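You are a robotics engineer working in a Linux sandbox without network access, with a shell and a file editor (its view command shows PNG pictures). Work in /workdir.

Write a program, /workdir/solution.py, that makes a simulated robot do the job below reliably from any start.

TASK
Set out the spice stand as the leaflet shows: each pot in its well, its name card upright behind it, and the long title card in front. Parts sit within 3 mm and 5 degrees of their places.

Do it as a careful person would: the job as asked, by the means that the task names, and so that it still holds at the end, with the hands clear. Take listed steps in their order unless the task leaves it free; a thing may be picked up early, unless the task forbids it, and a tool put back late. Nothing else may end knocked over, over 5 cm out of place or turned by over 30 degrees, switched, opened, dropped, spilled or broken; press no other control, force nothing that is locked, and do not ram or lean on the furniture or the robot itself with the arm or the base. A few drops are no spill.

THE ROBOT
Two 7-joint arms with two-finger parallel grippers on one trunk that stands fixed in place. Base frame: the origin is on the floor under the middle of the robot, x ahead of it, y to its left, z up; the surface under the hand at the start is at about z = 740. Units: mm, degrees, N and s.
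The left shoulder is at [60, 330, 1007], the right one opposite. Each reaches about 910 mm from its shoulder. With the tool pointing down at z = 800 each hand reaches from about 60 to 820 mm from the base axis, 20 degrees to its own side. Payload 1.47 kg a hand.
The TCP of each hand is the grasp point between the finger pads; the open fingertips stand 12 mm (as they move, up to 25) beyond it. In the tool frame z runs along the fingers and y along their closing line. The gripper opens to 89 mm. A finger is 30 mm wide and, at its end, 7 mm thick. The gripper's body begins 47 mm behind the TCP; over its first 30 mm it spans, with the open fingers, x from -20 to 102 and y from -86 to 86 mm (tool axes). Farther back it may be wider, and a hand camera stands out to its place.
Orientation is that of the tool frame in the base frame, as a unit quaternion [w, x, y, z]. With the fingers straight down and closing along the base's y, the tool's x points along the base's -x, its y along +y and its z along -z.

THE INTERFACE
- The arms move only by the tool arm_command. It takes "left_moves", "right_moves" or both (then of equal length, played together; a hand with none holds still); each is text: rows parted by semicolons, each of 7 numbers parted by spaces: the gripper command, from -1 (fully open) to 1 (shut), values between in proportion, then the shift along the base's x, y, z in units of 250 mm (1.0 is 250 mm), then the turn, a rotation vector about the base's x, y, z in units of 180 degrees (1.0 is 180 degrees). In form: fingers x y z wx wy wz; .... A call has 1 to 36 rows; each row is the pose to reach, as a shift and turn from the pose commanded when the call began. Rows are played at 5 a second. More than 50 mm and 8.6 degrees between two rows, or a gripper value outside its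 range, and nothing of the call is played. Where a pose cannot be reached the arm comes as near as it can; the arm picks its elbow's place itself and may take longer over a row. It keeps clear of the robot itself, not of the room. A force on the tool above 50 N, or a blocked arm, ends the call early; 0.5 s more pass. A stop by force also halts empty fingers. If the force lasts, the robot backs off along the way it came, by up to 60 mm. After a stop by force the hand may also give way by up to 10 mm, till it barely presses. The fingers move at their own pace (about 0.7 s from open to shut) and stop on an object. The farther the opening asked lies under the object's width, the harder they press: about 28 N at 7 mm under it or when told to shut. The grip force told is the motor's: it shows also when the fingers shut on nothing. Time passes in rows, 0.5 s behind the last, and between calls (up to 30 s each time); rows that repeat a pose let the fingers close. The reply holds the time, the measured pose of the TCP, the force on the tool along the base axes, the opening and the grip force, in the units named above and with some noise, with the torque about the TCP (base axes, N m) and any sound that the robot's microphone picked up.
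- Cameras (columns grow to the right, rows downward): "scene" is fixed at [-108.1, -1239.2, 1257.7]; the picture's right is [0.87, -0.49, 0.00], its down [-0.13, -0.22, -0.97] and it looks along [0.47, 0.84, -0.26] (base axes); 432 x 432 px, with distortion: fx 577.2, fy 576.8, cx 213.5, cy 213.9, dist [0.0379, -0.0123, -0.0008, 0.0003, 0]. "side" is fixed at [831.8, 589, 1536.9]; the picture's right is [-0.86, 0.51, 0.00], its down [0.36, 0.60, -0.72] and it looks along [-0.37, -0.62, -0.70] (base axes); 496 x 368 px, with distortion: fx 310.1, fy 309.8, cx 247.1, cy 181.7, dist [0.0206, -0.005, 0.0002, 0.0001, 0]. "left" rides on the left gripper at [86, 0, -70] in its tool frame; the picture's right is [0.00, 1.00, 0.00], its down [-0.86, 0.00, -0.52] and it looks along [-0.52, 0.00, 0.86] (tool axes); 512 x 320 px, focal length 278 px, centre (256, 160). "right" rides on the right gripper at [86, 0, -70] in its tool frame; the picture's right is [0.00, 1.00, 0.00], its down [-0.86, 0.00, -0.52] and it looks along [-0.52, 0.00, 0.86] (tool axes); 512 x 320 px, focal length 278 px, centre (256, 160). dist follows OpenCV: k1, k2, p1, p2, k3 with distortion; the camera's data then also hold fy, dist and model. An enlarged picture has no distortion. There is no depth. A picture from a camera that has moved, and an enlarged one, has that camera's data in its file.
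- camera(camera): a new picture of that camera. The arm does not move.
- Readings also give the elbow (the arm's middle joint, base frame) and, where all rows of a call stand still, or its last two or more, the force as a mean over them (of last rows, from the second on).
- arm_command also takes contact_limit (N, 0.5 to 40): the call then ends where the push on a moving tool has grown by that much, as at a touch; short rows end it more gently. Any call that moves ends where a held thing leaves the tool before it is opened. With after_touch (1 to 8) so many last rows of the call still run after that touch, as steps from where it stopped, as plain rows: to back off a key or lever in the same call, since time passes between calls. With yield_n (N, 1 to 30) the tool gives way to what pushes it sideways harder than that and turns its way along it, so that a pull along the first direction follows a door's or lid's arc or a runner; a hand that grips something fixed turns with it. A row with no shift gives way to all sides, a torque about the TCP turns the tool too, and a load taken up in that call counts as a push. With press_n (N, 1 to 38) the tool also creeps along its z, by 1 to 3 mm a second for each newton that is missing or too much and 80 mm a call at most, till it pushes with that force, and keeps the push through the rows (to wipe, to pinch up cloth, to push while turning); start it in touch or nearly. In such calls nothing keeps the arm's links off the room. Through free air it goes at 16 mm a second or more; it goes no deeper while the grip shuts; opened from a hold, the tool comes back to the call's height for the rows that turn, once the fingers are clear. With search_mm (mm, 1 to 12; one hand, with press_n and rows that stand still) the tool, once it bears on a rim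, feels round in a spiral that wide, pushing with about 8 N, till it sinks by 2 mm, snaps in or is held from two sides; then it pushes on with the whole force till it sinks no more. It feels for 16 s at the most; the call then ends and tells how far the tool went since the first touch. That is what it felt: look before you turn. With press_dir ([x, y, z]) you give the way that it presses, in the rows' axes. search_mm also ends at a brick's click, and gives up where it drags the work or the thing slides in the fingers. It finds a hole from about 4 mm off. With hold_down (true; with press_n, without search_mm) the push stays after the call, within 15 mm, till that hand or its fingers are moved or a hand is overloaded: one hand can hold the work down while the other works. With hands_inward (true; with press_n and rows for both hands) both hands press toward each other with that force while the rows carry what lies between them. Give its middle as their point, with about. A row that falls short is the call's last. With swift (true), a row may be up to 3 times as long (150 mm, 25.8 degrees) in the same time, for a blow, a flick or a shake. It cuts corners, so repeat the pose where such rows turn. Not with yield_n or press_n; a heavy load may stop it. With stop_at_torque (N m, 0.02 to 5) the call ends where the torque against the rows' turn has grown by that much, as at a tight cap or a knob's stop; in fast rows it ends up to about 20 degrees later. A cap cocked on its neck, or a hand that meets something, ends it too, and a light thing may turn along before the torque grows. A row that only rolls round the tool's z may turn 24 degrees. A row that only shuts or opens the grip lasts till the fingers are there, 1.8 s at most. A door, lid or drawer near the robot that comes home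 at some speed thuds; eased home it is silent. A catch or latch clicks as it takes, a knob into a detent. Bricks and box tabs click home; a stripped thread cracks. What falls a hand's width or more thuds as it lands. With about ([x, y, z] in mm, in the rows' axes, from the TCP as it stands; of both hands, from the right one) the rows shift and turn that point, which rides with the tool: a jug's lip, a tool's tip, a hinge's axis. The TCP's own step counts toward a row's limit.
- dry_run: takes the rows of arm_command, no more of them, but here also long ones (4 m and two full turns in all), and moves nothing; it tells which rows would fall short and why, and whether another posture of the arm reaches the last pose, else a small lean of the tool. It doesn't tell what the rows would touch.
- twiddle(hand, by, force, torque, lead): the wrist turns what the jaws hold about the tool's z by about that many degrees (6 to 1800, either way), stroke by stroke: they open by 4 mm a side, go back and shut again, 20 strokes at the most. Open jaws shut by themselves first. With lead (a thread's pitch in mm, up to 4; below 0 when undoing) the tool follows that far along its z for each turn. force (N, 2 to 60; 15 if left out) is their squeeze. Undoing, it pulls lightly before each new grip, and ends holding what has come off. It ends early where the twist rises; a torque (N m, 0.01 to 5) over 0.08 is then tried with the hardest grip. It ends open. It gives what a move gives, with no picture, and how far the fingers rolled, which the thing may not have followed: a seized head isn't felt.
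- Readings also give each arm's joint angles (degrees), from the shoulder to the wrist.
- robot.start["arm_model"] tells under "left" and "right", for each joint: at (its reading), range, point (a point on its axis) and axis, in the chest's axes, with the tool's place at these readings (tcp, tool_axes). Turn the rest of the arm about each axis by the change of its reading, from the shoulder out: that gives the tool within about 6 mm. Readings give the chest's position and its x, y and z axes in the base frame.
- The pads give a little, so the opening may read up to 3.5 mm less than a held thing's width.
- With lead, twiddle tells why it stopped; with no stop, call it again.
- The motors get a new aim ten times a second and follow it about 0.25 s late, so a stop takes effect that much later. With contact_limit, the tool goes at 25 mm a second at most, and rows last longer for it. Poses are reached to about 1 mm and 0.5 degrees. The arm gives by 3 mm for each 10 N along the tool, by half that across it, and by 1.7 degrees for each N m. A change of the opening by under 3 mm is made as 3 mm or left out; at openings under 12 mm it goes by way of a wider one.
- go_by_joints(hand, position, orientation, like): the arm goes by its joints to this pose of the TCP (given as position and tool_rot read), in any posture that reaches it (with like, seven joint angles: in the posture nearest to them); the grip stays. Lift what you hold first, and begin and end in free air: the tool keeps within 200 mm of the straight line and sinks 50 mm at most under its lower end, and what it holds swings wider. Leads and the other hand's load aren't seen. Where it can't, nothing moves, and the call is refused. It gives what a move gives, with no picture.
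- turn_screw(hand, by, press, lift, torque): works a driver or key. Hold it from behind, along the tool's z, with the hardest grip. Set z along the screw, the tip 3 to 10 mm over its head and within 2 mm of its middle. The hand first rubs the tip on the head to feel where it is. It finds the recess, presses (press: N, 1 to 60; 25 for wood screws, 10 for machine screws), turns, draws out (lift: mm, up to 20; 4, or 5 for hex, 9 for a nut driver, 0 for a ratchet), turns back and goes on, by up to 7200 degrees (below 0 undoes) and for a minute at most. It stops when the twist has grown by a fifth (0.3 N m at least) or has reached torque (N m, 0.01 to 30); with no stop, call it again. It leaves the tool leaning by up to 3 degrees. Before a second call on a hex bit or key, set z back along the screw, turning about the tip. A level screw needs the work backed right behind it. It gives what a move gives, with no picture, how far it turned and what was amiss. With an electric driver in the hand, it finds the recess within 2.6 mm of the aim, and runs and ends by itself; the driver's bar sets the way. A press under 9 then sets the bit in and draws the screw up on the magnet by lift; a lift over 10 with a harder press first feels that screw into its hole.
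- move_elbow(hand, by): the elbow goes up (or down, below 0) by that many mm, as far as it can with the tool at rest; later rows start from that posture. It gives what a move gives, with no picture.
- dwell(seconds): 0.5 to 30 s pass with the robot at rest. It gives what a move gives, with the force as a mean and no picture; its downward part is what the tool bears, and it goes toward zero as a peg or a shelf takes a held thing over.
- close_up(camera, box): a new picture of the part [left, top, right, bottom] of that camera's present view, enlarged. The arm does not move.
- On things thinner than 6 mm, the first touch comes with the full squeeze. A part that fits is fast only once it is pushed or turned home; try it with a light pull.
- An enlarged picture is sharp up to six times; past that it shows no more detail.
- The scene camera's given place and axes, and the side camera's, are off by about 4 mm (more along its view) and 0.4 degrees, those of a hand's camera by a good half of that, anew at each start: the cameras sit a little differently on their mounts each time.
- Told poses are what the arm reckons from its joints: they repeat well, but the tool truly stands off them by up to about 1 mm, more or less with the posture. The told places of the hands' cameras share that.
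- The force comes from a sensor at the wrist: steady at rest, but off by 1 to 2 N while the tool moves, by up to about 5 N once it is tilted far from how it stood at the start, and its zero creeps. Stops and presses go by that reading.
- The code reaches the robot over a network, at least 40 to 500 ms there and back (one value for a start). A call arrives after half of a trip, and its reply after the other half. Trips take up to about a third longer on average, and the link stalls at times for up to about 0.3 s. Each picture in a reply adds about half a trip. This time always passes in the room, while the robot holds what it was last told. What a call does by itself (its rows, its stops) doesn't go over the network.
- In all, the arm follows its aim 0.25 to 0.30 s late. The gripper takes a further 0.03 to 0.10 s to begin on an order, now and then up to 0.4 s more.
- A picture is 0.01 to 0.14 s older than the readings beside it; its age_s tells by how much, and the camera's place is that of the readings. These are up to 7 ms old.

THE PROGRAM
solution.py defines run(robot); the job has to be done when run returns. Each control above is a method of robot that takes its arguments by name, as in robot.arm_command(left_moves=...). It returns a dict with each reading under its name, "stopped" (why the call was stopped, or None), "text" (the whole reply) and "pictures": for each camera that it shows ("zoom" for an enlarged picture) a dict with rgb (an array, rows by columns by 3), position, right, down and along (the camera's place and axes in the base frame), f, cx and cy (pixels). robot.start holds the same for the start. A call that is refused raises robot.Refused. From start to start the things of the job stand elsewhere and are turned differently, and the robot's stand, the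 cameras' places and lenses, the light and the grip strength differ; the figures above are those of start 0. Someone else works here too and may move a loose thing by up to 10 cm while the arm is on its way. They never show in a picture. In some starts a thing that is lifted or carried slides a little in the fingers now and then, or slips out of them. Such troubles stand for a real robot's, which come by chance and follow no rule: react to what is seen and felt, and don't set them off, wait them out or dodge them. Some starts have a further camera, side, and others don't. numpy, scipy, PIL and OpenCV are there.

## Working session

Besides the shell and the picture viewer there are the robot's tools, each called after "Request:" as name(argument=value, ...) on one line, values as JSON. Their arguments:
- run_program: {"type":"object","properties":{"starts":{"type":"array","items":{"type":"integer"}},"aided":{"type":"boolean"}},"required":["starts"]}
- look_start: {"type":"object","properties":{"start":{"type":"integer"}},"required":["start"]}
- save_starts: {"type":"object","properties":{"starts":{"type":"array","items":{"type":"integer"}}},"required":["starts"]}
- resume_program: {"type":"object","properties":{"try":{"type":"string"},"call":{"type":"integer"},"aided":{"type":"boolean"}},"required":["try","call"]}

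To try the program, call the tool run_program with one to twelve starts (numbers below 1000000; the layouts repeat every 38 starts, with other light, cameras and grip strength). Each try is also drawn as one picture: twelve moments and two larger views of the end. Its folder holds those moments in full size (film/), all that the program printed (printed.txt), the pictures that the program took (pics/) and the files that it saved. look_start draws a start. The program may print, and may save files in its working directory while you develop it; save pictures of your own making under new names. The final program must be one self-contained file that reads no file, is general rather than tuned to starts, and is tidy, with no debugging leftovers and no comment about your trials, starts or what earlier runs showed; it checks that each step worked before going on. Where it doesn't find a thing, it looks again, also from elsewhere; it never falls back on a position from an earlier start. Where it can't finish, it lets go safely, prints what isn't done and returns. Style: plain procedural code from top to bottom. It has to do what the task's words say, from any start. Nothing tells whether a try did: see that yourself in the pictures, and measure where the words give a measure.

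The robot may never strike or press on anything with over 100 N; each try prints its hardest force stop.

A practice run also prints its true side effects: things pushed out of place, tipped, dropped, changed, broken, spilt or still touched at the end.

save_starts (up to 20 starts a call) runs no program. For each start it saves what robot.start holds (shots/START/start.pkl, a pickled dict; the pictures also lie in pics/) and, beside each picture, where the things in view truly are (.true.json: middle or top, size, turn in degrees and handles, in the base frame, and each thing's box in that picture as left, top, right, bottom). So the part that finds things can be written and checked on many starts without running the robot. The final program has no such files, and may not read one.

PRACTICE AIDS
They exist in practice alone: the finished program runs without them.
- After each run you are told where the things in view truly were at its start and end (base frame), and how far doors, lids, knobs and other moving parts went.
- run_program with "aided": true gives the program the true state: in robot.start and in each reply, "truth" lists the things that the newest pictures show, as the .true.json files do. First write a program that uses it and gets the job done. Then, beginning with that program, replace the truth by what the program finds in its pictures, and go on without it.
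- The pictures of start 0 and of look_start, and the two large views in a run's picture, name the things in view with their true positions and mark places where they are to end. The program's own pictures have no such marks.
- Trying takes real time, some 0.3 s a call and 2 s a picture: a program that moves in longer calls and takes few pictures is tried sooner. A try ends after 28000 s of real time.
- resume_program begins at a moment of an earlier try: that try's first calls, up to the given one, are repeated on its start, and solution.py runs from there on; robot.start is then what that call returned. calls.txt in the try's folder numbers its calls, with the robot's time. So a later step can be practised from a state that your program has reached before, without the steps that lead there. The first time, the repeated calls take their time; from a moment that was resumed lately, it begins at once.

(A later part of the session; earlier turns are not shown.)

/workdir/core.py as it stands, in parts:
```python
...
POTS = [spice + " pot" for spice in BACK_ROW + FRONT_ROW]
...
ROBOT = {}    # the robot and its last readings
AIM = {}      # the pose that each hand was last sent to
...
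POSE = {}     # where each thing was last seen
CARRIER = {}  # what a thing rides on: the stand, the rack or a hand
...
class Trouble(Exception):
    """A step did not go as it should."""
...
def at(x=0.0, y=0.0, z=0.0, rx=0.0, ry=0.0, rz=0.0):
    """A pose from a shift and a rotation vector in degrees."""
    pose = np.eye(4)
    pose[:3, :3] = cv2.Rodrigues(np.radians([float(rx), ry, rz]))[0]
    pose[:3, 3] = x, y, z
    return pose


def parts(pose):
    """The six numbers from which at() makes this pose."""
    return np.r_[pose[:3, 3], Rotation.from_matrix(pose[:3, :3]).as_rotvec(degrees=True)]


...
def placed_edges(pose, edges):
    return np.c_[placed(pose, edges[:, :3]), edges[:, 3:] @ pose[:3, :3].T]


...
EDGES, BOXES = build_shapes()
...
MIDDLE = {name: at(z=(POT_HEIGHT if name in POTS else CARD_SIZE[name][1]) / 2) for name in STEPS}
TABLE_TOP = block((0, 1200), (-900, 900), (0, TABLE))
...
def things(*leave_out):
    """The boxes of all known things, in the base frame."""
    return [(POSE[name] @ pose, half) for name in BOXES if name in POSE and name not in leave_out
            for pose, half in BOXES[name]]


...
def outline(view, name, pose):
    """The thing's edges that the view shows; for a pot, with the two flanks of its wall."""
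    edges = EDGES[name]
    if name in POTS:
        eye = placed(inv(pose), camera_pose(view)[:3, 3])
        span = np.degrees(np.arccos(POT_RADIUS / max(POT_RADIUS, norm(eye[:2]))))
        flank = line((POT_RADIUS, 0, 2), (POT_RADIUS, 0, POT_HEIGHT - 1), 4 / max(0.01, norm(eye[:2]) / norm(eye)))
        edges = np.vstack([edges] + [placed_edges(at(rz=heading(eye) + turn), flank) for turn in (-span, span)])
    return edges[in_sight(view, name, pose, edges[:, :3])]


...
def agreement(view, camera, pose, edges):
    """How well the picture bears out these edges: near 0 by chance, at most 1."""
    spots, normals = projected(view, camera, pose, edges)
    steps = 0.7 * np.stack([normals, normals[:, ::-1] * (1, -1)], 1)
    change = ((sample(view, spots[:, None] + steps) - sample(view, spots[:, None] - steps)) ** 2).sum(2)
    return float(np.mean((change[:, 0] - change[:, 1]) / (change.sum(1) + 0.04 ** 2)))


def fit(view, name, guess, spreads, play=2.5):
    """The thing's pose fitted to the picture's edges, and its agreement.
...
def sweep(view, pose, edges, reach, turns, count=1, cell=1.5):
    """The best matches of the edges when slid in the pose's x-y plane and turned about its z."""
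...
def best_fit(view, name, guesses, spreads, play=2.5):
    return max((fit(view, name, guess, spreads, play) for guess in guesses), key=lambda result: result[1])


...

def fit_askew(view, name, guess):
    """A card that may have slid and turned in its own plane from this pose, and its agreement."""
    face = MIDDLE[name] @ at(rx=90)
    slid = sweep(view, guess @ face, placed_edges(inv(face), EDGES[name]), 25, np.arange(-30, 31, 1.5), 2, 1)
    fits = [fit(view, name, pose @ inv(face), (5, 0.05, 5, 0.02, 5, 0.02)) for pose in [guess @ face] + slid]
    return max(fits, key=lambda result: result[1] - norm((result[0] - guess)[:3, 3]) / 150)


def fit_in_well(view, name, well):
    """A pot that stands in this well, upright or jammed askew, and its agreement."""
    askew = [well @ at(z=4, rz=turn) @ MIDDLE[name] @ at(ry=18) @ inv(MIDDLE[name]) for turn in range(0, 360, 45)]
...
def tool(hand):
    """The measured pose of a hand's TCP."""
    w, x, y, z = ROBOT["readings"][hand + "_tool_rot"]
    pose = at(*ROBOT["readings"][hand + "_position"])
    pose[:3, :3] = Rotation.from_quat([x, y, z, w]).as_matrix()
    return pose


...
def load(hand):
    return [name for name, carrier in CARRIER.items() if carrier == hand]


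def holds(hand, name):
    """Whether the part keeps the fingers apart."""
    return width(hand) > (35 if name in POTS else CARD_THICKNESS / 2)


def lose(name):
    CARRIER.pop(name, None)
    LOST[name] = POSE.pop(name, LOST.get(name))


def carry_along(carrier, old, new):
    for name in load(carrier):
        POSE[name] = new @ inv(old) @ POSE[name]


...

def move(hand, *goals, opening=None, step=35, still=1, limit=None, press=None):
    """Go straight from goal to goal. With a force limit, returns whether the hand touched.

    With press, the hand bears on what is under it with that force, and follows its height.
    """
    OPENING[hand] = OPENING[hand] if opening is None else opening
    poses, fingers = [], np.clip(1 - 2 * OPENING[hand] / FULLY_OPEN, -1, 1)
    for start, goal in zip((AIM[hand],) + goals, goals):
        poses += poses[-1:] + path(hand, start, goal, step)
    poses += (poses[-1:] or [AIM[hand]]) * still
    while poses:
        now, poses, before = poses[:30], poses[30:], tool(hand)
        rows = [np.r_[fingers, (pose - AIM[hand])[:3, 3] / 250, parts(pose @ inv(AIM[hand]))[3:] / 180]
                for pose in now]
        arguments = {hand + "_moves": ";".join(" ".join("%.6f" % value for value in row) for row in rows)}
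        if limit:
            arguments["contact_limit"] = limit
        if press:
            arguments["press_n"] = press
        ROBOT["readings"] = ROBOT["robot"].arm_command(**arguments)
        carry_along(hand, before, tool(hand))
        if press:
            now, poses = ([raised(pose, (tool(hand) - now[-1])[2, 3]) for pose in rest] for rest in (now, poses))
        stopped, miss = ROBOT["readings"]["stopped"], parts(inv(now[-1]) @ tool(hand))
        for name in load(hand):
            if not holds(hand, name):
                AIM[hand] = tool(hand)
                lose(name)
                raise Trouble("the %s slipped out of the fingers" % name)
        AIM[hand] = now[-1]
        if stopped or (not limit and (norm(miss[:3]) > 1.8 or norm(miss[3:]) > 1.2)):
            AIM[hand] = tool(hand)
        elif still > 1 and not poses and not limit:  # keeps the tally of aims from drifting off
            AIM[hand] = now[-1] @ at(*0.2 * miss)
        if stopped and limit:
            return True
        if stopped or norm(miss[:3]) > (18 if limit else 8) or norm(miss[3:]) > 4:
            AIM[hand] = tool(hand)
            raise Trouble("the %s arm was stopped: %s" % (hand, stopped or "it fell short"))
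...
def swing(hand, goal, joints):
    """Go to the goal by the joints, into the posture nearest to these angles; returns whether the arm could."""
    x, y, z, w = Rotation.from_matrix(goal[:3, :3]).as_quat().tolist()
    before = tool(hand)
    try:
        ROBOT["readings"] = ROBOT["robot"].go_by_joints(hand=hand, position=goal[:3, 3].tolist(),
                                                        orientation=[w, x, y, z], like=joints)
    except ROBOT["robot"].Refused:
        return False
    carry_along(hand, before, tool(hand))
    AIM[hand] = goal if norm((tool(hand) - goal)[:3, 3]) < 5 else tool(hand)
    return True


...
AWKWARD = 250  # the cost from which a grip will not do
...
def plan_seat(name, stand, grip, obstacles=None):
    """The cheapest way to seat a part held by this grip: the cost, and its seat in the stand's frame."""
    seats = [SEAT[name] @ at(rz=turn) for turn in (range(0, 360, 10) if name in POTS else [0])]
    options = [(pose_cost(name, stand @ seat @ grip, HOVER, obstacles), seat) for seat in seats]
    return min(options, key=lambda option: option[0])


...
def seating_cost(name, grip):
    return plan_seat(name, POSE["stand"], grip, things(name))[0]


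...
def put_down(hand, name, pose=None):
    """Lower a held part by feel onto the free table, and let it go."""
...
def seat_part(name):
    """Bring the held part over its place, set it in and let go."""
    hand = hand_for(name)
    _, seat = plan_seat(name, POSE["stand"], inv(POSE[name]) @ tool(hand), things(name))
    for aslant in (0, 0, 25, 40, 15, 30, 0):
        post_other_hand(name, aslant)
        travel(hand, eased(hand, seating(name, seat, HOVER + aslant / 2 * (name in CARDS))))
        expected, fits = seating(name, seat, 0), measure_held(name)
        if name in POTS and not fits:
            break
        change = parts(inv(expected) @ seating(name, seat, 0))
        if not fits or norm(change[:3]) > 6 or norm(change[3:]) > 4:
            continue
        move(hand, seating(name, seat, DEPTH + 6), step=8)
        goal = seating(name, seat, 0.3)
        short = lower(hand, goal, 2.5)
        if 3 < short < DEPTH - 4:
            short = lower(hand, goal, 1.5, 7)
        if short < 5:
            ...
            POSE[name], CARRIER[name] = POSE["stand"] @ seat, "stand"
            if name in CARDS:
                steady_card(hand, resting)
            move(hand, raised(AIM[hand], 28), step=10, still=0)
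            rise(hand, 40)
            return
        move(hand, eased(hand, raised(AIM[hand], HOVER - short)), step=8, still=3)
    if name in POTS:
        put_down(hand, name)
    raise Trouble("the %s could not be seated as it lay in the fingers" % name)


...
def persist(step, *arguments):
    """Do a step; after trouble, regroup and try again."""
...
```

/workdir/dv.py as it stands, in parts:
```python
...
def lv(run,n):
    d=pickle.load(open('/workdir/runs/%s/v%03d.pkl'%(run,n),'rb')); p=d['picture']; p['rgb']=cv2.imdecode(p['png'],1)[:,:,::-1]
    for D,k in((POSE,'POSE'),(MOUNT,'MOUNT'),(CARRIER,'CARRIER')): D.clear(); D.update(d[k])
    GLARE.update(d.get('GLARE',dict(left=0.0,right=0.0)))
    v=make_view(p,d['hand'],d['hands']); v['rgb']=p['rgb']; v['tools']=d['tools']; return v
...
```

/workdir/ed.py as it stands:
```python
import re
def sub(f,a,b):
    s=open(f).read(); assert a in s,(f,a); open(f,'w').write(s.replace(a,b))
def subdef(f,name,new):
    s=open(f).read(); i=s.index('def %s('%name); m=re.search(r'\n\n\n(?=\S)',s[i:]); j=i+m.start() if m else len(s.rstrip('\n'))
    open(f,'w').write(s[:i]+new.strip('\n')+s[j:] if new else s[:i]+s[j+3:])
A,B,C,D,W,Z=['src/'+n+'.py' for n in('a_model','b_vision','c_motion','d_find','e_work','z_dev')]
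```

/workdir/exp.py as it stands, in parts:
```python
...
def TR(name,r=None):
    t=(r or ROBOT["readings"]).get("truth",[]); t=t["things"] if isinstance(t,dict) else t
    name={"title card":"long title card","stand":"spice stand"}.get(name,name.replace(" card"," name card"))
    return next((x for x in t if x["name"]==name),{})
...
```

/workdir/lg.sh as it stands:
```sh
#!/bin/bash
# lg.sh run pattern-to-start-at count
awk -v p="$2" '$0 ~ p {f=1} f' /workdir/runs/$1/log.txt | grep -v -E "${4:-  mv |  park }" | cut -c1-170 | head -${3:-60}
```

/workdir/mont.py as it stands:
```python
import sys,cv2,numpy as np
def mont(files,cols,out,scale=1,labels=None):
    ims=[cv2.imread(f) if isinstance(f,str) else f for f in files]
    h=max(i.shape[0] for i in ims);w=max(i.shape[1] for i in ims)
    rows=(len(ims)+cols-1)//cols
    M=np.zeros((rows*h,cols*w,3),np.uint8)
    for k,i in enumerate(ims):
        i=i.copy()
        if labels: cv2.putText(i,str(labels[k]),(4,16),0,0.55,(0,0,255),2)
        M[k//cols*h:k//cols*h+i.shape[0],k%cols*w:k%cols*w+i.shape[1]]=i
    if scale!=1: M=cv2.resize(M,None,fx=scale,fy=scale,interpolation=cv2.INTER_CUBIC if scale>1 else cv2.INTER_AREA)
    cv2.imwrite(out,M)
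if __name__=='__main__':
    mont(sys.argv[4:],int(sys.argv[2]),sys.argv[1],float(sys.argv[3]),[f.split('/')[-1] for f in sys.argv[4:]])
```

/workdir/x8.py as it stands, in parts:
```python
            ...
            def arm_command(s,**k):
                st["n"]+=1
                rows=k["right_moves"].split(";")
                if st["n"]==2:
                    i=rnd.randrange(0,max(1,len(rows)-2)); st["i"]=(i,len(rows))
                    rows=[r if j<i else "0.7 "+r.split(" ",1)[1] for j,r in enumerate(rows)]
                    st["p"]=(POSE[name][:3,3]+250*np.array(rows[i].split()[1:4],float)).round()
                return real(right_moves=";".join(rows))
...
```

```bash
cd /workdir && cat > p33.py <<'E'
from ed import *
subdef(B,'fit_askew','''def fit_askew(view, name, guess):
    """A card that may have slid and turned in its own plane from this pose, and its agreement."""
    face = MIDDLE[name] @ at(rx=90)
    edges, guesses = placed_edges(inv(face), EDGES[name]), [guess @ face]
    for middle, count in ((0, 2), (-60, 1), (60, 1)):
        guesses += sweep(view, guess @ face, edges, 25, middle + np.arange(-30, 31, 1.5), count, 1)
    fits = [fit(view, name, pose @ inv(face), (5, 0.05, 5, 0.02, 5, 0.02)) for pose in guesses]
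    return max(fits, key=lambda result: result[1] - norm(parts(inv(guess @ face) @ result[0] @ face)
                                                         / np.repeat((150, 600), 3)))
''')
sub(C,'''def move(hand, *goals''','''def order(mover, control, **arguments):
    """Move a hand by one of the robot's controls, and keep track of what the hands hold."""
    before = tool(mover)
    ROBOT["readings"] = control(**arguments)
    carry_along(mover, before, tool(mover))
    for name in load("left") + load("right"):
        if not holds(CARRIER[name], name):
            AIM[mover] = tool(mover)
            lose(name)
            raise Trouble("the %s slipped out of the fingers" % name)


def move(hand, *goals''')
sub(C,'now, poses, before = poses[:30], poses[30:], tool(hand)','now, poses = poses[:30], poses[30:]')
sub(C,'''        ROBOT["readings"] = ROBOT["robot"].arm_command(**arguments)
        carry_along(hand, before, tool(hand))
''','''        order(hand, ROBOT["robot"].arm_command, **arguments)
''')
sub(C,'''        for name in load(hand):
            if not holds(hand, name):
                AIM[hand] = tool(hand)
                lose(name)
                raise Trouble("the %s slipped out of the fingers" % name)
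        AIM[hand] = now[-1]
''','''        AIM[hand] = now[-1]
''')
sub(C,'''    before = tool(hand)
    try:
        ROBOT["readings"] = ROBOT["robot"].go_by_joints(hand=hand, position=goal[:3, 3].tolist(),
                                                        orientation=[w, x, y, z], like=joints)
    except ROBOT["robot"].Refused:
        return False
    carry_along(hand, before, tool(hand))
''','''    try:
        order(hand, ROBOT["robot"].go_by_joints, hand=hand, position=goal[:3, 3].tolist(),
              orientation=[w, x, y, z], like=joints)
    except ROBOT["robot"].Refused:
        return False
''')
sub(W,'''    return plan_seat(name, POSE["stand"], grip, things(name))[0]''','''    return plan_seat(name, POSE["stand"], grip, things(name) + [TABLE_TOP])[0]''')
sub(W,'''    _, seat = plan_seat(name, POSE["stand"], inv(POSE[name]) @ tool(hand), things(name))
    for aslant''','''    cost, seat = plan_seat(name, POSE["stand"], inv(POSE[name]) @ tool(hand), things(name))
    for aslant''')
sub(W,'''        if name in POTS and not fits:
            break
''','''        if (name in POTS and not fits) or seating_cost(name, inv(POSE[name]) @ tool(hand)) > cost + AWKWARD:
            break
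''')
sub(W,'''    if name in POTS:
        put_down(hand, name)
    raise Trouble("the %s could not be seated''','''    put_down(hand, name)
    raise Trouble("the %s could not be seated''')
E
cp -r src src_v7a; python3 p33.py && cat > e28.py <<'E'
from dv import *
def old(view, name, guess):
    face = MIDDLE[name] @ at(rx=90)
    slid = sweep(view, guess @ face, placed_edges(inv(face), EDGES[name]), 25, np.arange(-30, 31, 1.5), 2, 1)
    fits = [fit(view, name, pose @ inv(face), (5, 0.05, 5, 0.02, 5, 0.02)) for pose in [guess @ face] + slid]
    return max(fits, key=lambda result: result[1] - norm((result[0] - guess)[:3, 3]) / 150)
k=int(sys.argv[1]); N=0; t0=time.time(); Q=[]
for r in sorted(glob.glob('runs/06[0-7]_start*')+glob.glob('runs/07[37]_start*'))[k::2]:
    if not glob.glob(r+'/log.txt'): continue
    L=open(r+'/log.txt').read().splitlines()
    for i,l in enumerate(L):
        if 'HELD' in l and 'card' in l and ' fit v' in L[i-1]:
            n=int(L[i-1].split('fit v')[1].split()[0]); run=r.split('/')[1]
            v=lv(run,n); name=load('right')[0]
            guesses = [POSE["stand"]] + sweep(v, POSE["stand"], EDGES["stand"], 8, [0])
            pose, quality = best_fit(v, "stand", guesses, (3, 3, 1.5, 0.15, 0.15, 0.4))
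            v["pose"] = POSE["stand"] @ inv(pose) @ v["pose"]
            g=POSE[name]; a=old(v,name,g); b=fit_askew(v,name,g); N+=1; Q.append(b[1])
            d=parts(inv(a[0])@b[0])
            if norm(d)>0.7 or b[1]<0.55: print(run,n,name,'old',parts(inv(g)@a[0])[[0,2,4]].round(),'%.2f'%a[1],'new',parts(inv(g)@b[0])[[0,2,4]].round(),'%.2f'%b[1],flush=True)
print(N,time.time()-t0,np.percentile(Q,[1,5,25,50]))
E
(timeout 570 python3 e28.py 0 > h_a.txt 2>&1 & timeout 570 python3 e28.py 1 > h_b.txt 2>&1; wait; cat h_a.txt h_b.txt)
```

```text
060_start4 22 salt card old [-1. -9.  0.] 0.47 new [-1. -9.  0.] 0.47
062_start26 41 salt card old [ 17.   2. -26.] 0.52 new [ 17.   2. -26.] 0.52
062_start26 45 salt card old [ 2.  1. -2.] 0.46 new [ 2.  1. -2.] 0.46
218 86.39356470108032 [0.53 0.63 0.84 0.89]
073_start427 40 salt card old [ 5. -1. -4.] 0.48 new [ 5. -1. -4.] 0.48
073_start427 42 salt card old [-0. -0.  0.] 0.47 new [-0. -0.  0.] 0.47
077_start431 131 paprika card old [  1.   6. -13.] 0.43 new [-29.  25.  77.] 0.91
077_start431 133 paprika card old [  1.   6. -13.] 0.43 new [-29.  25.  77.] 0.91
077_start431 135 paprika card old [  2.   6. -13.] 0.55 new [-28.  25.  76.] 0.90
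077_start431 139 paprika card old [-0. -0.  0.] 0.55 new [-25.  25.  90.] 0.92
077_start431 141 paprika card old [ 1. -0. -1.] 0.70 new [-25.  25.  89.] 0.89
077_start431 143 paprika card old [-1.  0.  0.] 0.47 new [ 40.  25. -90.] 0.92
077_start431 146 paprika card old [ 1. -4.  0.] 0.48 new [ 42.  21. -89.] 0.82
077_start431 148 paprika card old [ 0. -1. -0.] 0.44 new [ 41.  24. -90.] 0.87
077_start431 150 paprika card old [-0. -0.  0.] 0.57 new [-25.  25.  90.] 0.85
077_start431 154 paprika card old [ 0. -0.  0.] 0.54 new [-25.  25.  90.] 0.87
077_start431 158 paprika card old [-0.  0. -0.] 0.47 new [-25.  25.  90.] 0.85
077_start431 161 paprika card old [-3. -6.  3.] 0.48 new [ 39.  17. -87.] 0.88
077_start431 163 paprika card old [ 0.  0. -0.] 0.45 new [-25.  25.  90.] 0.88
077_start431 165 paprika card old [-1.  0.  0.] 0.60 new [ 40.  25. -90.] 0.85
077_start431 169 paprika card old [ 1. -0. -0.] 0.55 new [-25.  25.  90.] 0.84
077_start431 173 paprika card old [0. 0. 0.] 0.45 new [ 41.  25. -90.] 0.87
077_start431 176 paprika card old [ 1.  1. -0.] 0.46 new [ 41.  26. -90.] 0.85
077_start431 178 paprika card old [ 0.  0. -0.] 0.46 new [-25.  25.  90.] 0.85
077_start431 180 paprika card old [-2. -0.  0.] 0.52 new [-26.  25.  90.] 0.79
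077_start431 184 paprika card old [ 0. -0. -0.] 0.53 new [ 41.  25. -90.] 0.83
077_start431 188 paprika card old [ 1. -0. -0.] 0.41 new [-24.  25.  90.] 0.88
077_start431 191 paprika card old [ 2. -3. -2.] 0.38 new [-24.  21.  88.] 0.79
077_start431 193 paprika card old [ 2. -3. -2.] 0.40 new [-24.  21.  88.] 0.78
077_start431 195 paprika card old [  0. -20.  -1.] 0.61 new [-26.  21.  89.] 0.81
077_start431 197 paprika card old [-0. 17. -0.] 0.77 new [-26.  42.  90.] 0.87
077_start431 199 paprika card old [-0.  0.  0.] 0.49 new [ 41.  25. -90.] 0.80
077_start431 201 paprika card old [ 1. -1. -1.] 0.63 new [-24.  24.  89.] 0.82
077_start431 203 paprika card old [ 1.  0. -0.] 0.43 new [ 42.  25. -90.] 0.85
230 89.85172080993652 [0.61 0.67 0.84 0.88]
```

```bash
cd /workdir && ./lg.sh 077_start1003 "DROP turmeric" 400 "  mv |  park |  fit |TUMBLED|lower short|HELD|SITS" | cut -c1-160 | head -70
```

```text
 829.4 DROP turmeric card [ 750. -197.  879.]
right joints allow a turn about the tool's z of: [280.0, -90.0]
chest position: [0.0, -0.0, 1007.0]
chest axes: [[1.0, 0.0, 0.0], [0.0, 1.0, 0.0], [0.0, 0.0, 1.0]]
heard: thud
 831.0 LANDED TRUE [798.0, -197.0, 752.0] 110
Trouble: the turmeric card was let fall.
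 831.0 REGROUP None lost {'turmeric card': array([ 750., -197.,  879.])}  right joints allow a turn about the tool's z of: [280.0, -90.0] 
 841.8 PULL [0. 0. 0.]
 841.8 PART turmeric card
 868.8 SLIDE turmeric card [ 799. -196.  751.] tilt 109 top 0 op 16 [ 792. -153.  780.] [ 0.19  0.05 -0.98] roll 257 by [   3. -228.]
 915.1 SLIDE turmeric card [ 801. -215.  751.] tilt 108 top 0 op 16 [ 788. -171.  779.] [ 0.14  0.03 -0.99] roll 259 by [   6. -207.]
 953.4 SLIDE turmeric card [ 801. -222.  750.] tilt 109 top 1 op 16 [ 789. -179.  779.] [ 0.14  0.03 -0.99] roll 79 by [   5. -158.]
 992.1 SLIDE turmeric card [ 802. -232.  751.] tilt 108 top 3 op 16 [ 789. -189.  779.] [ 0.14  0.03 -0.99] roll 260 by [   6. -193.]
1027.9 SLIDE turmeric card [ 802. -241.  751.] tilt 108 top 3 op 16 [ 788. -198.  778.] [ 0.12  0.02 -0.99] roll 82 by [  1. -18.]
1063.5 SLIDE turmeric card [ 805. -253.  752.] tilt 107 top 7 op 16 [ 790. -210.  778.] [ 0.12  0.02 -0.99] roll 262 by [   5. -158.]
1096.7 SLIDE turmeric card [ 807. -259.  752.] tilt 108 top 13 op 16 [ 790. -216.  778.] [ 0.12  0.02 -0.99] roll 84 by [  1. -18.]
1132.3 SLIDE turmeric card [ 812. -268.  751.] tilt 108 top 21 op 0 [ 814. -311.  784.] [ 0.19  0.   -0.98] roll 19 by [-12.  30.]
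1176.1 SLIDE turmeric card [ 809. -257.  750.] tilt 106 top 0 op 0 [ 814. -213.  772.] [ 0.24  0.04 -0.97] roll 340 by [ -5. -25.]
1219.9 SLIDE turmeric card [ 811. -275.  749.] tilt 104 top -2 op 16 [ 811. -230.  772.] [ 0.21  0.03 -0.98] roll 264 by [   4. -151.]
1255.8 SLIDE turmeric card [ 814. -291.  749.] tilt 102 top 2 op 16 [ 813. -247.  772.] [ 0.21  0.02 -0.98] roll 265 by [   4. -130.]
1296.2 SLIDE turmeric card [ 819. -317.  747.] tilt 100 top 8 op 16 [ 828. -361.  768.] [ 0.26 -0.01 -0.97] roll 273 by [-1. 18.]
1342.5 SLIDE turmeric card [ 820. -303.  749.] tilt 101 top 6 op 16 [ 818. -258.  772.] [ 0.22  0.02 -0.97] roll 266 by [   3. -102.]
1381.9 SLIDE turmeric card [ 824. -327.  748.] tilt 99 top 6 op 0 [ 832. -369.  769.] [ 0.29 -0.02 -0.96] roll 18 by [-5. 17.]
1424.3 SLIDE turmeric card [ 823. -321.  749.] tilt 99 top 10 op 0 [ 833. -364.  769.] [ 0.29 -0.01 -0.96] roll 32 by [-9. 16.]
1466.8 SLIDE turmeric card [ 828. -323.  748.] tilt 98 top 12 op 16 [ 830. -276.  768.] [ 0.27  0.02 -0.96] roll 268 by [   4. -102.]
1512.6 SLIDE turmeric card [ 826. -417.  741.] tilt 89 top -2 op 0 [ 832. -375.  768.] [ 0.29 -0.02 -0.96] roll 181 by [ -1. -18.]
1551.3 SLIDE turmeric card [ 825. -424.  741.] tilt 90 top -2 op 16 [ 868. -423.  770.] [ 0.48 -0.05 -0.87] roll 188 by [-130.   -4.]
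Trouble: the right arm was stopped: it fell short.
1574.0 REGROUP None lost {'turmeric card': array([ 679., -427.,  738.])}  right joints allow a turn about the tool's z of: [230.0, -210.0] 
Trouble: the right arm was stopped: it fell short.
1576.8 REGROUP None lost {'turmeric card': array([ 679., -427.,  738.])}  right joints allow a turn about the tool's z of: [220.0, -200.0] 
1585.2 PULL [0. 0. 0.]
1585.2 PART turmeric card
1604.8 DRAWRACK
1671.4 SLIDE turmeric card [ 730. -464.  741.] tilt 89 top 13 op 16 [ 751. -409.  764.] [-0. -0. -1.] roll 246 by [-161. -283.]
1740.6 SLIDE turmeric card [ 620. -670.  741.] tilt 89 top 20 op 16 [ 673. -657.  764.] [ 0.  0. -1.] roll 38 by [-265.  -50.]
1781.2 SLIDE turmeric card [ 379. -758.  741.] tilt 90 top 36 op 16 [ 405. -792.  764.] [-0.  0. -1.] roll 180 by [-45.  59.]
1805.1 SLIDE turmeric card [ 380. -755.  741.] tilt 89 top 37 op 16 [ 413. -788.  764.] [-0.  0. -1.] roll 189 by [-54.  50.]
1826.8 SLIDE turmeric card [ 380. -755.  741.] tilt 89 top 37 op 16 [ 403. -795.  764.] [-0.  0. -1.] roll 170 by [-34.  66.]
1854.8 LASTSLIDE turmeric card [ 350. -692.  758.] turn -153 to [ 345. -692.  758.]
1878.3 LASTSLIDE turmeric card [ 349. -695.  758.] turn -153 to [ 344. -695.  758.]
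1914.5 LASTSLIDE turmeric card [ 350. -694.  758.] turn -152 to [ 345. -694.  758.]
1942.4 LASTSLIDE turmeric card [ 351. -694.  758.] turn -152 to [ 346. -694.  758.]
1969.0 LASTSLIDE turmeric card [ 353. -693.  758.] turn -152 to [ 348. -693.  758.]
1995.4 LASTSLIDE turmeric card [ 353. -693.  758.] turn -152 to [ 348. -693.  758.]
2022.5 LASTSLIDE turmeric card [ 353. -694.  758.] turn -152 to [ 348. -694.  758.]
2050.5 LASTSLIDE turmeric card [ 354. -694.  758.] turn -152 to [ 349. -694.  758.]
2077.3 LASTSLIDE turmeric card [ 354. -694.  758.] turn -152 to [ 349. -694.  758.]
2103.6 LASTSLIDE turmeric card [ 356. -694.  758.] turn -151 to [ 351. -694.  758.]
2130.3 LASTSLIDE turmeric card [ 355. -694.  758.] turn -151 to [ 350. -694.  758.]
2157.2 LASTSLIDE turmeric card [ 356. -695.  758.] turn -151 to [ 351. -695.  758.]
2184.9 LASTSLIDE turmeric card [ 358. -694.  758.] turn -150 to [ 353. -694.  758.]
2212.3 LASTSLIDE turmeric card [ 358. -694.  758.] turn -150 to [ 353. -694.  758.]
Trouble: the turmeric card could not be picked up.
2228.1 REGROUP None lost {'turmeric card': array([ 329., -710.,  740.])}  right joints allow a turn about the tool's z of: [200.0, -180.0] 
2237.8 PULL [0. 0. 0.]
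2237.8 PART turmeric card
2257.5 LASTSLIDE turmeric card [ 357. -694.  758.] turn -150 to [ 352. -694.  758.]
2284.7 LASTSLIDE turmeric card [ 359. -693.  758.] turn -150 to [ 354. -693.  758.]
2308.0 LASTSLIDE turmeric card [ 358. -692.  758.] turn -150 to [ 353. -692.  758.]
2330.5 LASTSLIDE turmeric card [ 358. -692.  758.] turn -150 to [ 353. -692.  758.]
2375.9 LASTSLIDE turmeric card [ 353. -700.  758.] turn -9 to [ 253. -700.  758.]
2410.4 FACEGRIP [ 215. -679.  740.] [ 0.87 -0.5   0.01] [-0.5  -0.87 -0.01] in card [24. -0. 74.] [-0.5  -0.   -0.87] seat 0
Trouble: the turmeric card slipped out of the fingers.
The turmeric card is put off till the end.
2448.2 PART oregano card
2491.8 PART title card
2542.1 INSPECT ['turmeric card']
2542.1 PART turmeric card
```

```bash
cd /workdir && grep -A9 -E "^(1854.8|1878.3|2330.5|1781.2| 868.8| 915.1|1219.9|1551.3) (LAST)?SLIDE" runs/077_start1003/log.txt | grep -v -E "park|  fit " | cut -c1-175; grep -h -A5 "LASTSLIDE" runs/077_start{1007,431,401,405,410}/log.txt | grep -E "LASTSLIDE|stopped in row" | cut -c1-150 | head -50
```

```text
 868.8 SLIDE turmeric card [ 799. -196.  751.] tilt 109 top 0 op 16 [ 792. -153.  780.] [ 0.19  0.05 -0.98] roll 257 by [   3. -228.]
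 884.4   mv r [ 792. -153.  830.] e [-0.5 -0.  -0. ] 0.1 sl 15 roll 257 w 15.5 F [-0.  0.  0.] j [ 8 62 13]  
 888.4   mv r [ 792. -153.  776.] e [-0.3  0.4  0. ] 0.2 sl 17 roll 257 w 15.5 F [-0.  0.  0.] j [ 8 66 13]  
 888.4   lower short 0.0
 890.7   mv r [ 793. -170.  779.] e [211.2  -0.6   9.6] 0.2 sl 20 roll 258 w 15.5 F [0. 0. 0.] j [ 6 65 13] stopped in row 7 (right hand): the force on the tool changed by as 
 891.8   mv r [ 792. -166.  782.] e [ 0.9 -0.3  0.2] 0.0 sl 20 roll 258 w 15.5 F [-0.  0. -0.] j [ 6 65 13]  
 894.2   mv r [ 792. -166.  853.] e [ 1.5 -0.3 -0.4] 0.0 sl 16 roll 258 w 15.5 F [-0.  0.  0.] j [ 6 60 14]  
 901.2   mv r [ 769. -214.  903.] e [-1.   0.5 -0.1] 0.3 sl 41 roll 50 w 88.8 F [-0.  0.  0.] j [ 23  48 -23]  
--
 915.1 SLIDE turmeric card [ 801. -215.  751.] tilt 108 top 0 op 16 [ 788. -171.  779.] [ 0.14  0.03 -0.99] roll 259 by [   6. -207.]
 928.3   mv r [ 788. -171.  829.] e [ 0.2 -0.1 -0.1] 0.3 sl 14 roll 259 w 15.5 F [-0. -0.  0.] j [ 6 62 14]  
 932.4   mv r [ 788. -172.  775.] e [-0.2 -0.4 -0.4] 0.3 sl 14 roll 259 w 15.5 F [-0.  0.  0.] j [ 6 67 14]  
 932.4   lower short 0.4
 934.3   mv r [ 788. -178.  779.] e [200.7  -0.5   4.6] 0.3 sl 15 roll 260 w 15.5 F [-0. -0. -0.] j [ 6 67 14] stopped in row 6 (right hand): the force on the tool changed by 
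 935.3   mv r [ 788. -175.  782.] e [0.3 0.2 0.3] 0.1 sl 14 roll 259 w 15.5 F [ 0. -0. -0.] j [ 6 67 14]  
 937.8   mv r [ 788. -175.  852.] e [0.3 0.1 0.4] 0.1 sl 13 roll 259 w 15.5 F [0. 0. 0.] j [ 6 61 14]  
 940.5   mv r [ 771. -227.  902.] e [ 0.8 -0.2  0.6] 0.3 sl 42 roll 306 w 88.4 F [-0.  0.  0.] j [-5 48 23]  
--
1219.9 SLIDE turmeric card [ 811. -275.  749.] tilt 104 top -2 op 16 [ 811. -230.  772.] [ 0.21  0.03 -0.98] roll 264 by [   4. -151.]
1229.9   mv r [ 811. -230.  822.] e [ 0.5 -0.1  0.4] 0.3 sl 15 roll 264 w 16.0 F [0. 0. 0.] j [ 2 63 14]  
1234.0   mv r [ 811. -230.  769.] e [ 0.2  0.2 -1. ] 0.3 sl 16 roll 264 w 16.0 F [-0.  0.  1.] j [ 2 68 13] stopped in row 16 (right hand): the force on the tool changed by as
1234.0   lower short 1.0
1236.1   mv r [ 811. -243.  772.] e [137.9  -0.4   3.2] 0.3 sl 18 roll 265 w 16.0 F [ 0. -0.  0.] j [ 0 67 13] stopped in row 7 (right hand): the force on the tool changed by 
1237.2   mv r [ 812. -240.  775.] e [ 0.8  0.8 -0.2] 0.1 sl 17 roll 265 w 16.0 F [0. 0. 0.] j [ 1 67 13]  
1239.6   mv r [ 812. -239.  845.] e [1.4 0.2 0.1] 0.1 sl 14 roll 265 w 16.0 F [0. 0. 0.] j [ 1 62 14]  
1242.8   mv r [ 781. -290.  902.] e [ 0.5  0.9 -0.4] 0.4 sl 35 roll 326 w 88.8 F [-0.  0.  0.] j [-11  50  25]  
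--
1551.3 SLIDE turmeric card [ 825. -424.  741.] tilt 90 top -2 op 16 [ 868. -423.  770.] [ 0.48 -0.05 -0.87] roll 188 by [-130.   -4.]
1562.6   mv r [ 868. -423.  819.] e [-0.2 -0.4  0.9] 0.2 sl 20 roll 188 w 16.4 F [0. 0. 0.] j [-7 65  2]  
1566.3   mv r [ 868. -422.  772.] e [ 2.8 -0.6 -4.9] 0.2 sl 18 roll 188 w 16.4 F [ 0. -0.  1.] j [-7 70  2] stopped in row 14 (right hand): the force on the tool changed by as
1566.3   lower short 5.6
1572.9   mv r [ 755. -428.  772.] e [14.4  1.4  8.4] 2.0 sl 135 roll 190 w 16.4 F [ 9.  0. 13.] j [-11  46   3]  
Trouble: the right arm was stopped: it fell short.
1574.0 REGROUP None lost {'turmeric card': array([ 679., -427.,  738.])}  right joints allow a turn about the tool's z of: [230.0, -210.0] 
Trouble: the right arm was stopped: it fell short.
1576.8 REGROUP None lost {'turmeric card': array([ 679., -427.,  738.])}  right joints allow a turn about the tool's z of: [220.0, -200.0] 
--
1781.2 SLIDE turmeric card [ 379. -758.  741.] tilt 90 top 36 op 16 [ 405. -792.  764.] [-0.  0. -1.] roll 180 by [-45.  59.]
1790.5   mv r [ 405. -793.  814.] e [0.2 0.2 0.8] 0.1 sl 144 roll 180 w 15.5 F [0. 0. 0.] j [-16  40 -45]  
1794.1   mv r [ 406. -792.  770.] e [ 0.3 -0.1 -9.1] 0.1 sl 146 roll 180 w 15.5 F [-0.  0.  1.] j [-18  45 -42] stopped in row 14 (right hand): the force on the tool changed b
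1794.1   lower short 9.1
1795.1   mv r [ 407. -794.  772.] e [-0.6 -0.6  0.9] 0.0 sl 145 roll 180 w 15.5 F [0. 0. 0.] j [-18  45 -42]  
1797.6   mv r [ 406. -794.  842.] e [-0.9 -0.1  0.5] 0.0 sl 138 roll 180 w 15.5 F [0. 0. 0.] j [-16  38 -46]  
1799.6   mv r [ 399. -791.  890.] e [-1.  -0.2  0.8] 0.3 sl 70 roll 173 w 88.4 F [0. 0. 0.] j [-25  44 -44]  
--
1854.8 LASTSLIDE turmeric card [ 350. -692.  758.] turn -153 to [ 345. -692.  758.]
1861.4   mv r [ 350. -691.  808.] e [-0.1 -0.5 -0.1] 0.3 sl 259 roll 168 w 72.5 F [0. 0. 0.] j [  5  24 -57]  
1864.9   mv r [ 350. -692.  763.] e [ 0.6  0.1 -9.1] 0.3 sl 261 roll 168 w 72.5 F [0. 0. 1.] j [ -1  30 -49] stopped in row 14 (right hand): the force on the tool changed by a
1864.9   lower short 9.1
1865.9   mv r [ 352. -692.  766.] e [-0.4 -0.4  0.5] 0.2 sl 260 roll 167 w 72.5 F [ 0.  0. -0.] j [ -1  30 -50]  
1868.3   mv r [ 352. -692.  836.] e [-0.4 -0.2  0.4] 0.2 sl 253 roll 168 w 72.5 F [0. 0. 0.] j [  8  20 -61]  
1872.6   mv r [ 384. -672.  888.] e [-0.1 -0.4  0.2] 0.2 sl 216 roll 253 w 88.4 F [ 0. -0.  0.] j [  8  14 -51]  
--
1878.3 LASTSLIDE turmeric card [ 349. -695.  758.] turn -153 to [ 344. -695.  758.]
1888.2   mv r [ 349. -695.  808.] e [-0.   0.   0.1] 0.3 sl 256 roll 168 w 72.5 F [ 0.  0. -0.] j [  2  23 -54]  
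1891.7   mv r [ 349. -695.  764.] e [ 0.2  0.  -9.3] 0.2 sl 259 roll 168 w 72.5 F [ 0. -0.  1.] j [ -4  29 -48] stopped in row 14 (right hand): the force on the tool changed b
1891.7   lower short 9.3
1892.8   mv r [ 351. -695.  766.] e [-0.2  0.2  0.9] 0.2 sl 257 roll 168 w 72.5 F [0. 0. 0.] j [ -3  29 -48]  
1895.2   mv r [ 351. -694.  836.] e [-0.9 -0.   0.6] 0.2 sl 250 roll 168 w 72.5 F [0. 0. 0.] j [  6  20 -58]  
1901.2   mv r [ 349. -655.  888.] e [ 0.3 -0.   0.4] 0.2 sl 317 roll 314 w 88.4 F [0. 0. 0.] j [ 11 -11 -55]  
--
2330.5 LASTSLIDE turmeric card [ 358. -692.  758.] turn -150 to [ 353. -692.  758.]
2337.1   mv r [ 358. -692.  808.] e [-0.2  0.1  0.4] 0.4 sl 254 roll 170 w 72.0 F [0. 0. 0.] j [-36  14 -15]  
2340.8   mv r [ 358. -692.  759.] e [ 0.   0.2 -4.5] 0.3 sl 256 roll 170 w 72.0 F [0. 1. 1.] j [-37  21 -14] stopped in row 15 (right hand): the force on the tool changed by a
2340.8   lower short 4.5
2363.2   mv r [ 354. -692.  759.] e [ 0.6  0.5 -0.3] 0.1 sl 259 roll 320 w 72.0 F [2. 0. 3.] j [-65  21  13]  
2364.4   mv r [ 355. -691.  760.] e [ 0.9 -0.8  2. ] 0.2 sl 259 roll 320 w 72.0 F [0. 0. 0.] j [-65  21  13]  
2366.8   mv r [ 355. -692.  831.] e [-0.9  0.2 -0.6] 0.0 sl 251 roll 320 w 72.0 F [0. 0. 0.] j [-66  11  15]  
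2370.3   mv r [ 388. -672.  889.] e [-0.1  0.6 -0. ] 0.3 sl 212 roll 253 w 88.8 F [0. 0. 0.] j [-50  10  10]  
 716.3 LASTSLIDE salt card [ 294. -667.  758.] turn 69 to [ 289. -667.  758.]
 729.0   mv r [ 295. -667.  758.] e [ 0.1 -0.2 -4. ] 0.3 sl 313 roll 214 w 72.0 F [-0.  0. -0.] j [-38  14 -16] stopped in row 15 (right hand): the fo
 750.9 LASTSLIDE salt card [ 291. -661.  758.] turn 9 to [ 202. -661.  758.]
 762.2   mv r [ 290. -661.  758.] e [ 0.   0.4 -4. ] 0.1 sl 321 roll 154 w 72.0 F [-1. -0.  0.] j [-25  14 -28] stopped in row 15 (right hand): the fo
1312.6 LASTSLIDE paprika card [ 273. -694.  758.] turn -1 to [ 202. -694.  758.]
1325.4   mv r [ 273. -694.  758.] e [-0.1 -0.2 -4. ] 0.3 sl 302 roll 148 w 71.6 F [-0.  0.  0.] j [-57  14  -2] stopped in row 15 (right hand): the fo
1022.1 LASTSLIDE pepper card [ 294. -691.  758.] turn -67 to [ 289. -691.  758.]
1038.9   mv r [ 294. -692.  758.] e [ 0.1 -0.3 -3.6] 0.2 sl 294 roll 80 w 72.4 F [ 2.  1. -0.] j [-48  16  -9] stopped in row 15 (right hand): the for
1069.7 LASTSLIDE pepper card [ 292. -690.  758.] turn -8 to [ 203. -690.  758.]
1082.4   mv r [ 292. -691.  758.] e [ 0.9 -0.2 -3.9] 0.3 sl 296 roll 138 w 72.0 F [ 1.  1. -0.] j [-71  16  13] stopped in row 15 (right hand): the fo
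1475.7 LASTSLIDE sumac card [ 288. -662.  758.] turn -123 to [ 283. -662.  758.]
1487.8   mv r [ 288. -662.  758.] e [ 0.1 -0.1 -3.9] 0.2 sl 321 roll 202 w 72.0 F [ 2.  1. -2.] j [-38  13 -17] stopped in row 15 (right hand): the fo
1522.6 LASTSLIDE sumac card [ 289. -647.  758.] turn -13 to [ 203. -647.  758.]
1532.7   mv r [ 289. -647.  758.] e [-0.1 -0.3 -4. ] 0.3 sl 333 roll 130 w 72.0 F [ 2.  1. -1.] j [-61  10   6] stopped in row 15 (right hand): the fo
1644.3 LASTSLIDE sumac card [ 306. -702.  758.] turn 64 to [ 301. -702.  758.]
1654.8   mv r [ 306. -702.  758.] e [-0.4 -0.1 -3.8] 0.2 sl 279 roll 211 w 72.4 F [ 2.  1. -1.] j [-49  18  -7] stopped in row 15 (right hand): the fo
1679.6 LASTSLIDE sumac card [ 300. -685.  758.] turn 10 to [ 203. -685.  758.]
1690.1   mv r [ 300. -685.  758.] e [ 0.1 -0.2 -3.7] 0.2 sl 295 roll 156 w 72.0 F [ 2.  2. -1.] j [-33  17 -22] stopped in row 15 (right hand): the fo
2453.1 LASTSLIDE paprika card [ 293. -702.  758.] turn -40 to [ 288. -702.  758.]
2468.6   mv r [ 293. -703.  758.] e [ 0.4 -0.8 -3.8] 0.2 sl 284 roll 107 w 71.5 F [ 3.  1. -0.] j [-47  17 -10] stopped in row 15 (right hand): the fo
2490.9 LASTSLIDE paprika card [ 289. -702.  758.] turn -5 to [ 203. -702.  758.]
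2503.8   mv r [ 289. -702.  758.] e [ 0.   0.1 -3.8] 0.2 sl 288 roll 143 w 72.0 F [ 3.  1. -0.] j [-50  17  -8] stopped in row 15 (right hand): the fo
 921.0 LASTSLIDE paprika card [ 351. -639.  758.] turn 147 to [ 346. -639.  758.]
 931.4   mv r [ 351. -640.  758.] e [ 0.   0.4 -3.7] 0.1 sl 300 roll 283 w 72.9 F [-0. -0.  0.] j [-28  16 -18] stopped in row 15 (right hand): the fo
 970.2 LASTSLIDE paprika card [ 347. -637.  758.] turn 7 to [ 252. -637.  758.]
 982.5   mv r [ 347. -637.  758.] e [ 0.4 -0.2 -3.8] 0.2 sl 304 roll 144 w 72.0 F [ 0. -0.  0.] j [-16  16 -29] stopped in row 15 (right hand): the fo
 933.6 LASTSLIDE turmeric card [ 370. -688.  758.] turn -21 to [ 252. -688.  758.]
 946.7   mv r [ 371. -688.  758.] e [-0.2 -1.1 -3.8] 0.2 sl 250 roll 117 w 72.0 F [-0.  1.  1.] j [-50  22   1] stopped in row 15 (right hand): the fo
1389.8 LASTSLIDE oregano card [ 344. -683.  758.] turn 71 to [ 339. -683.  758.]
1404.4   mv r [ 344. -683.  758.] e [ 0.1  0.3 -4. ] 0.3 sl 272 roll 212 w 71.6 F [-1.  0.  1.] j [-64  19  12] stopped in row 15 (right hand): the fo
1437.4 LASTSLIDE oregano card [ 342. -680.  758.] turn 7 to [ 252. -680.  758.]
1450.2   mv r [ 342. -681.  758.] e [ 0.5 -0.4 -3.8] 0.1 sl 274 roll 149 w 71.6 F [-0.  1.  1.] j [-60  19   9] stopped in row 15 (right hand): the fo
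```

```bash
cd /workdir && grep -n -E " 187[0-9]\.[0-9]" runs/077_start431/calls.txt | cut -c1-120 | head; cat > x.py <<'E'
N="paprika card"
def run(robot):
    restore(robot); ROBOT["home"]=POSE["stand"]; ROBOT["edge"]=197.5
    persist(set_part,N)
    print("done",TR(N))
E
python3 exp.py 077_start431 130 x.py dev; awk 'length>120' src/[a-e]_*.py | head
```

```text
634:634 1871.8 s arm_command
635:635 1873.3 s arm_command
636:636 1873.3 s camera
637:637 1873.6 s close_up
638:638 1873.8 s camera
639:639 1874.0 s close_up
```

Request:
resume_program(try="077_start431", call=635, aided=true)

```text
start 431: the program ran to its end; ended at 2633 s after 258 calls; force stops 0; side effects: none; picture: runs/078_start431/film.png
truly, at the start (base frame, mm): spice stand middle [616.0, 22.0, 768.0], turned -90.0 degrees; paprika pot middle [627.0, 224.0, 771.0], turned -85.0 degrees; paprika name card middle [714.0, -300.0, 785.0], turned -86.0 degrees; turmeric pot middle [541.0, 299.0, 771.0], turned -85.0 degrees; turmeric name card middle [703.0, -156.0, 785.0], turned -86.0 degrees; oregano pot middle [707.0, 230.0, 771.0], turned -85.0 degrees; oregano name card middle [624.0, -162.0, 785.0], turned -86.0 degrees; salt pot middle [620.0, 305.0, 771.0], turned -85.0 degrees; salt name card middle [634.0, -305.0, 785.0], turned -86.0 degrees; pepper pot middle [547.0, 217.0, 771.0], turned -85.0 degrees; pepper name card middle [709.0, -228.0, 785.0], turned -86.0 degrees; sumac pot middle [700.0, 312.0, 771.0], turned -85.0 degrees; sumac name card middle [629.0, -233.0, 785.0], turned -86.0 degrees; long title card middle [549.0, -239.0, 771.0], turned -86.0 degrees; blue lead middle [556.0, -660.0, 743.0]; yellow lead middle [556.0, -810.0, 743.0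]
truly, at the end (base frame, mm): spice stand middle [616.0, 22.0, 768.0], turned -90.0 degrees; paprika pot middle [573.0, 96.0, 776.0], turned -106.0 degrees; paprika name card middle [436.0, -328.0, 786.0], turned -104.0 degrees; turmeric pot middle [572.0, 22.0, 776.0], turned -106.0 degrees; turmeric name card middle [477.0, -178.0, 785.0], turned -104.0 degrees; oregano pot middle [572.0, -52.0, 776.0], turned -116.0 degrees; oregano name card middle [392.0, -158.0, 785.0], turned -104.0 degrees; salt pot middle [657.0, 96.0, 802.0], turned -105.0 degrees; salt name card middle [697.0, 96.0, 816.0], turned -90.0 degrees; pepper pot middle [657.0, 21.0, 802.0], turned -96.0 degrees; pepper name card middle [696.0, 21.0, 816.0], turned 90.0 degrees; sumac pot middle [657.0, -52.0, 802.0], turned -130.0 degrees; sumac name card middle [422.0, -230.0, 760.0], turned -106.0 degrees; long title card middle [301.0, -210.0, 771.0], turned -104.0 degrees; grey pot board middle [624.0, 264.0, 746.0], turned -85.0 degrees
Trouble: the paprika card slipped out of the fingers.
Trouble: the right arm was stopped: it fell short.
Trouble: the right arm was stopped: it fell short.
Trouble: the right arm was stopped: it fell short.
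Trouble: the right arm was stopped: it fell short.
Traceback (most recent call last):
  File "solution.py", line 2125, in run
    try: _x(robot)
         ~~^^^^^^^
  File "solution.py", line 2118, in run
    persist(set_part,N)
    ~~~~~~~^^^^^^^^^^^^
  File "solution.py", line 1936, in persist
    raise Trouble("the trouble does not go away")
<run_path>.Trouble: the trouble does not go away
```

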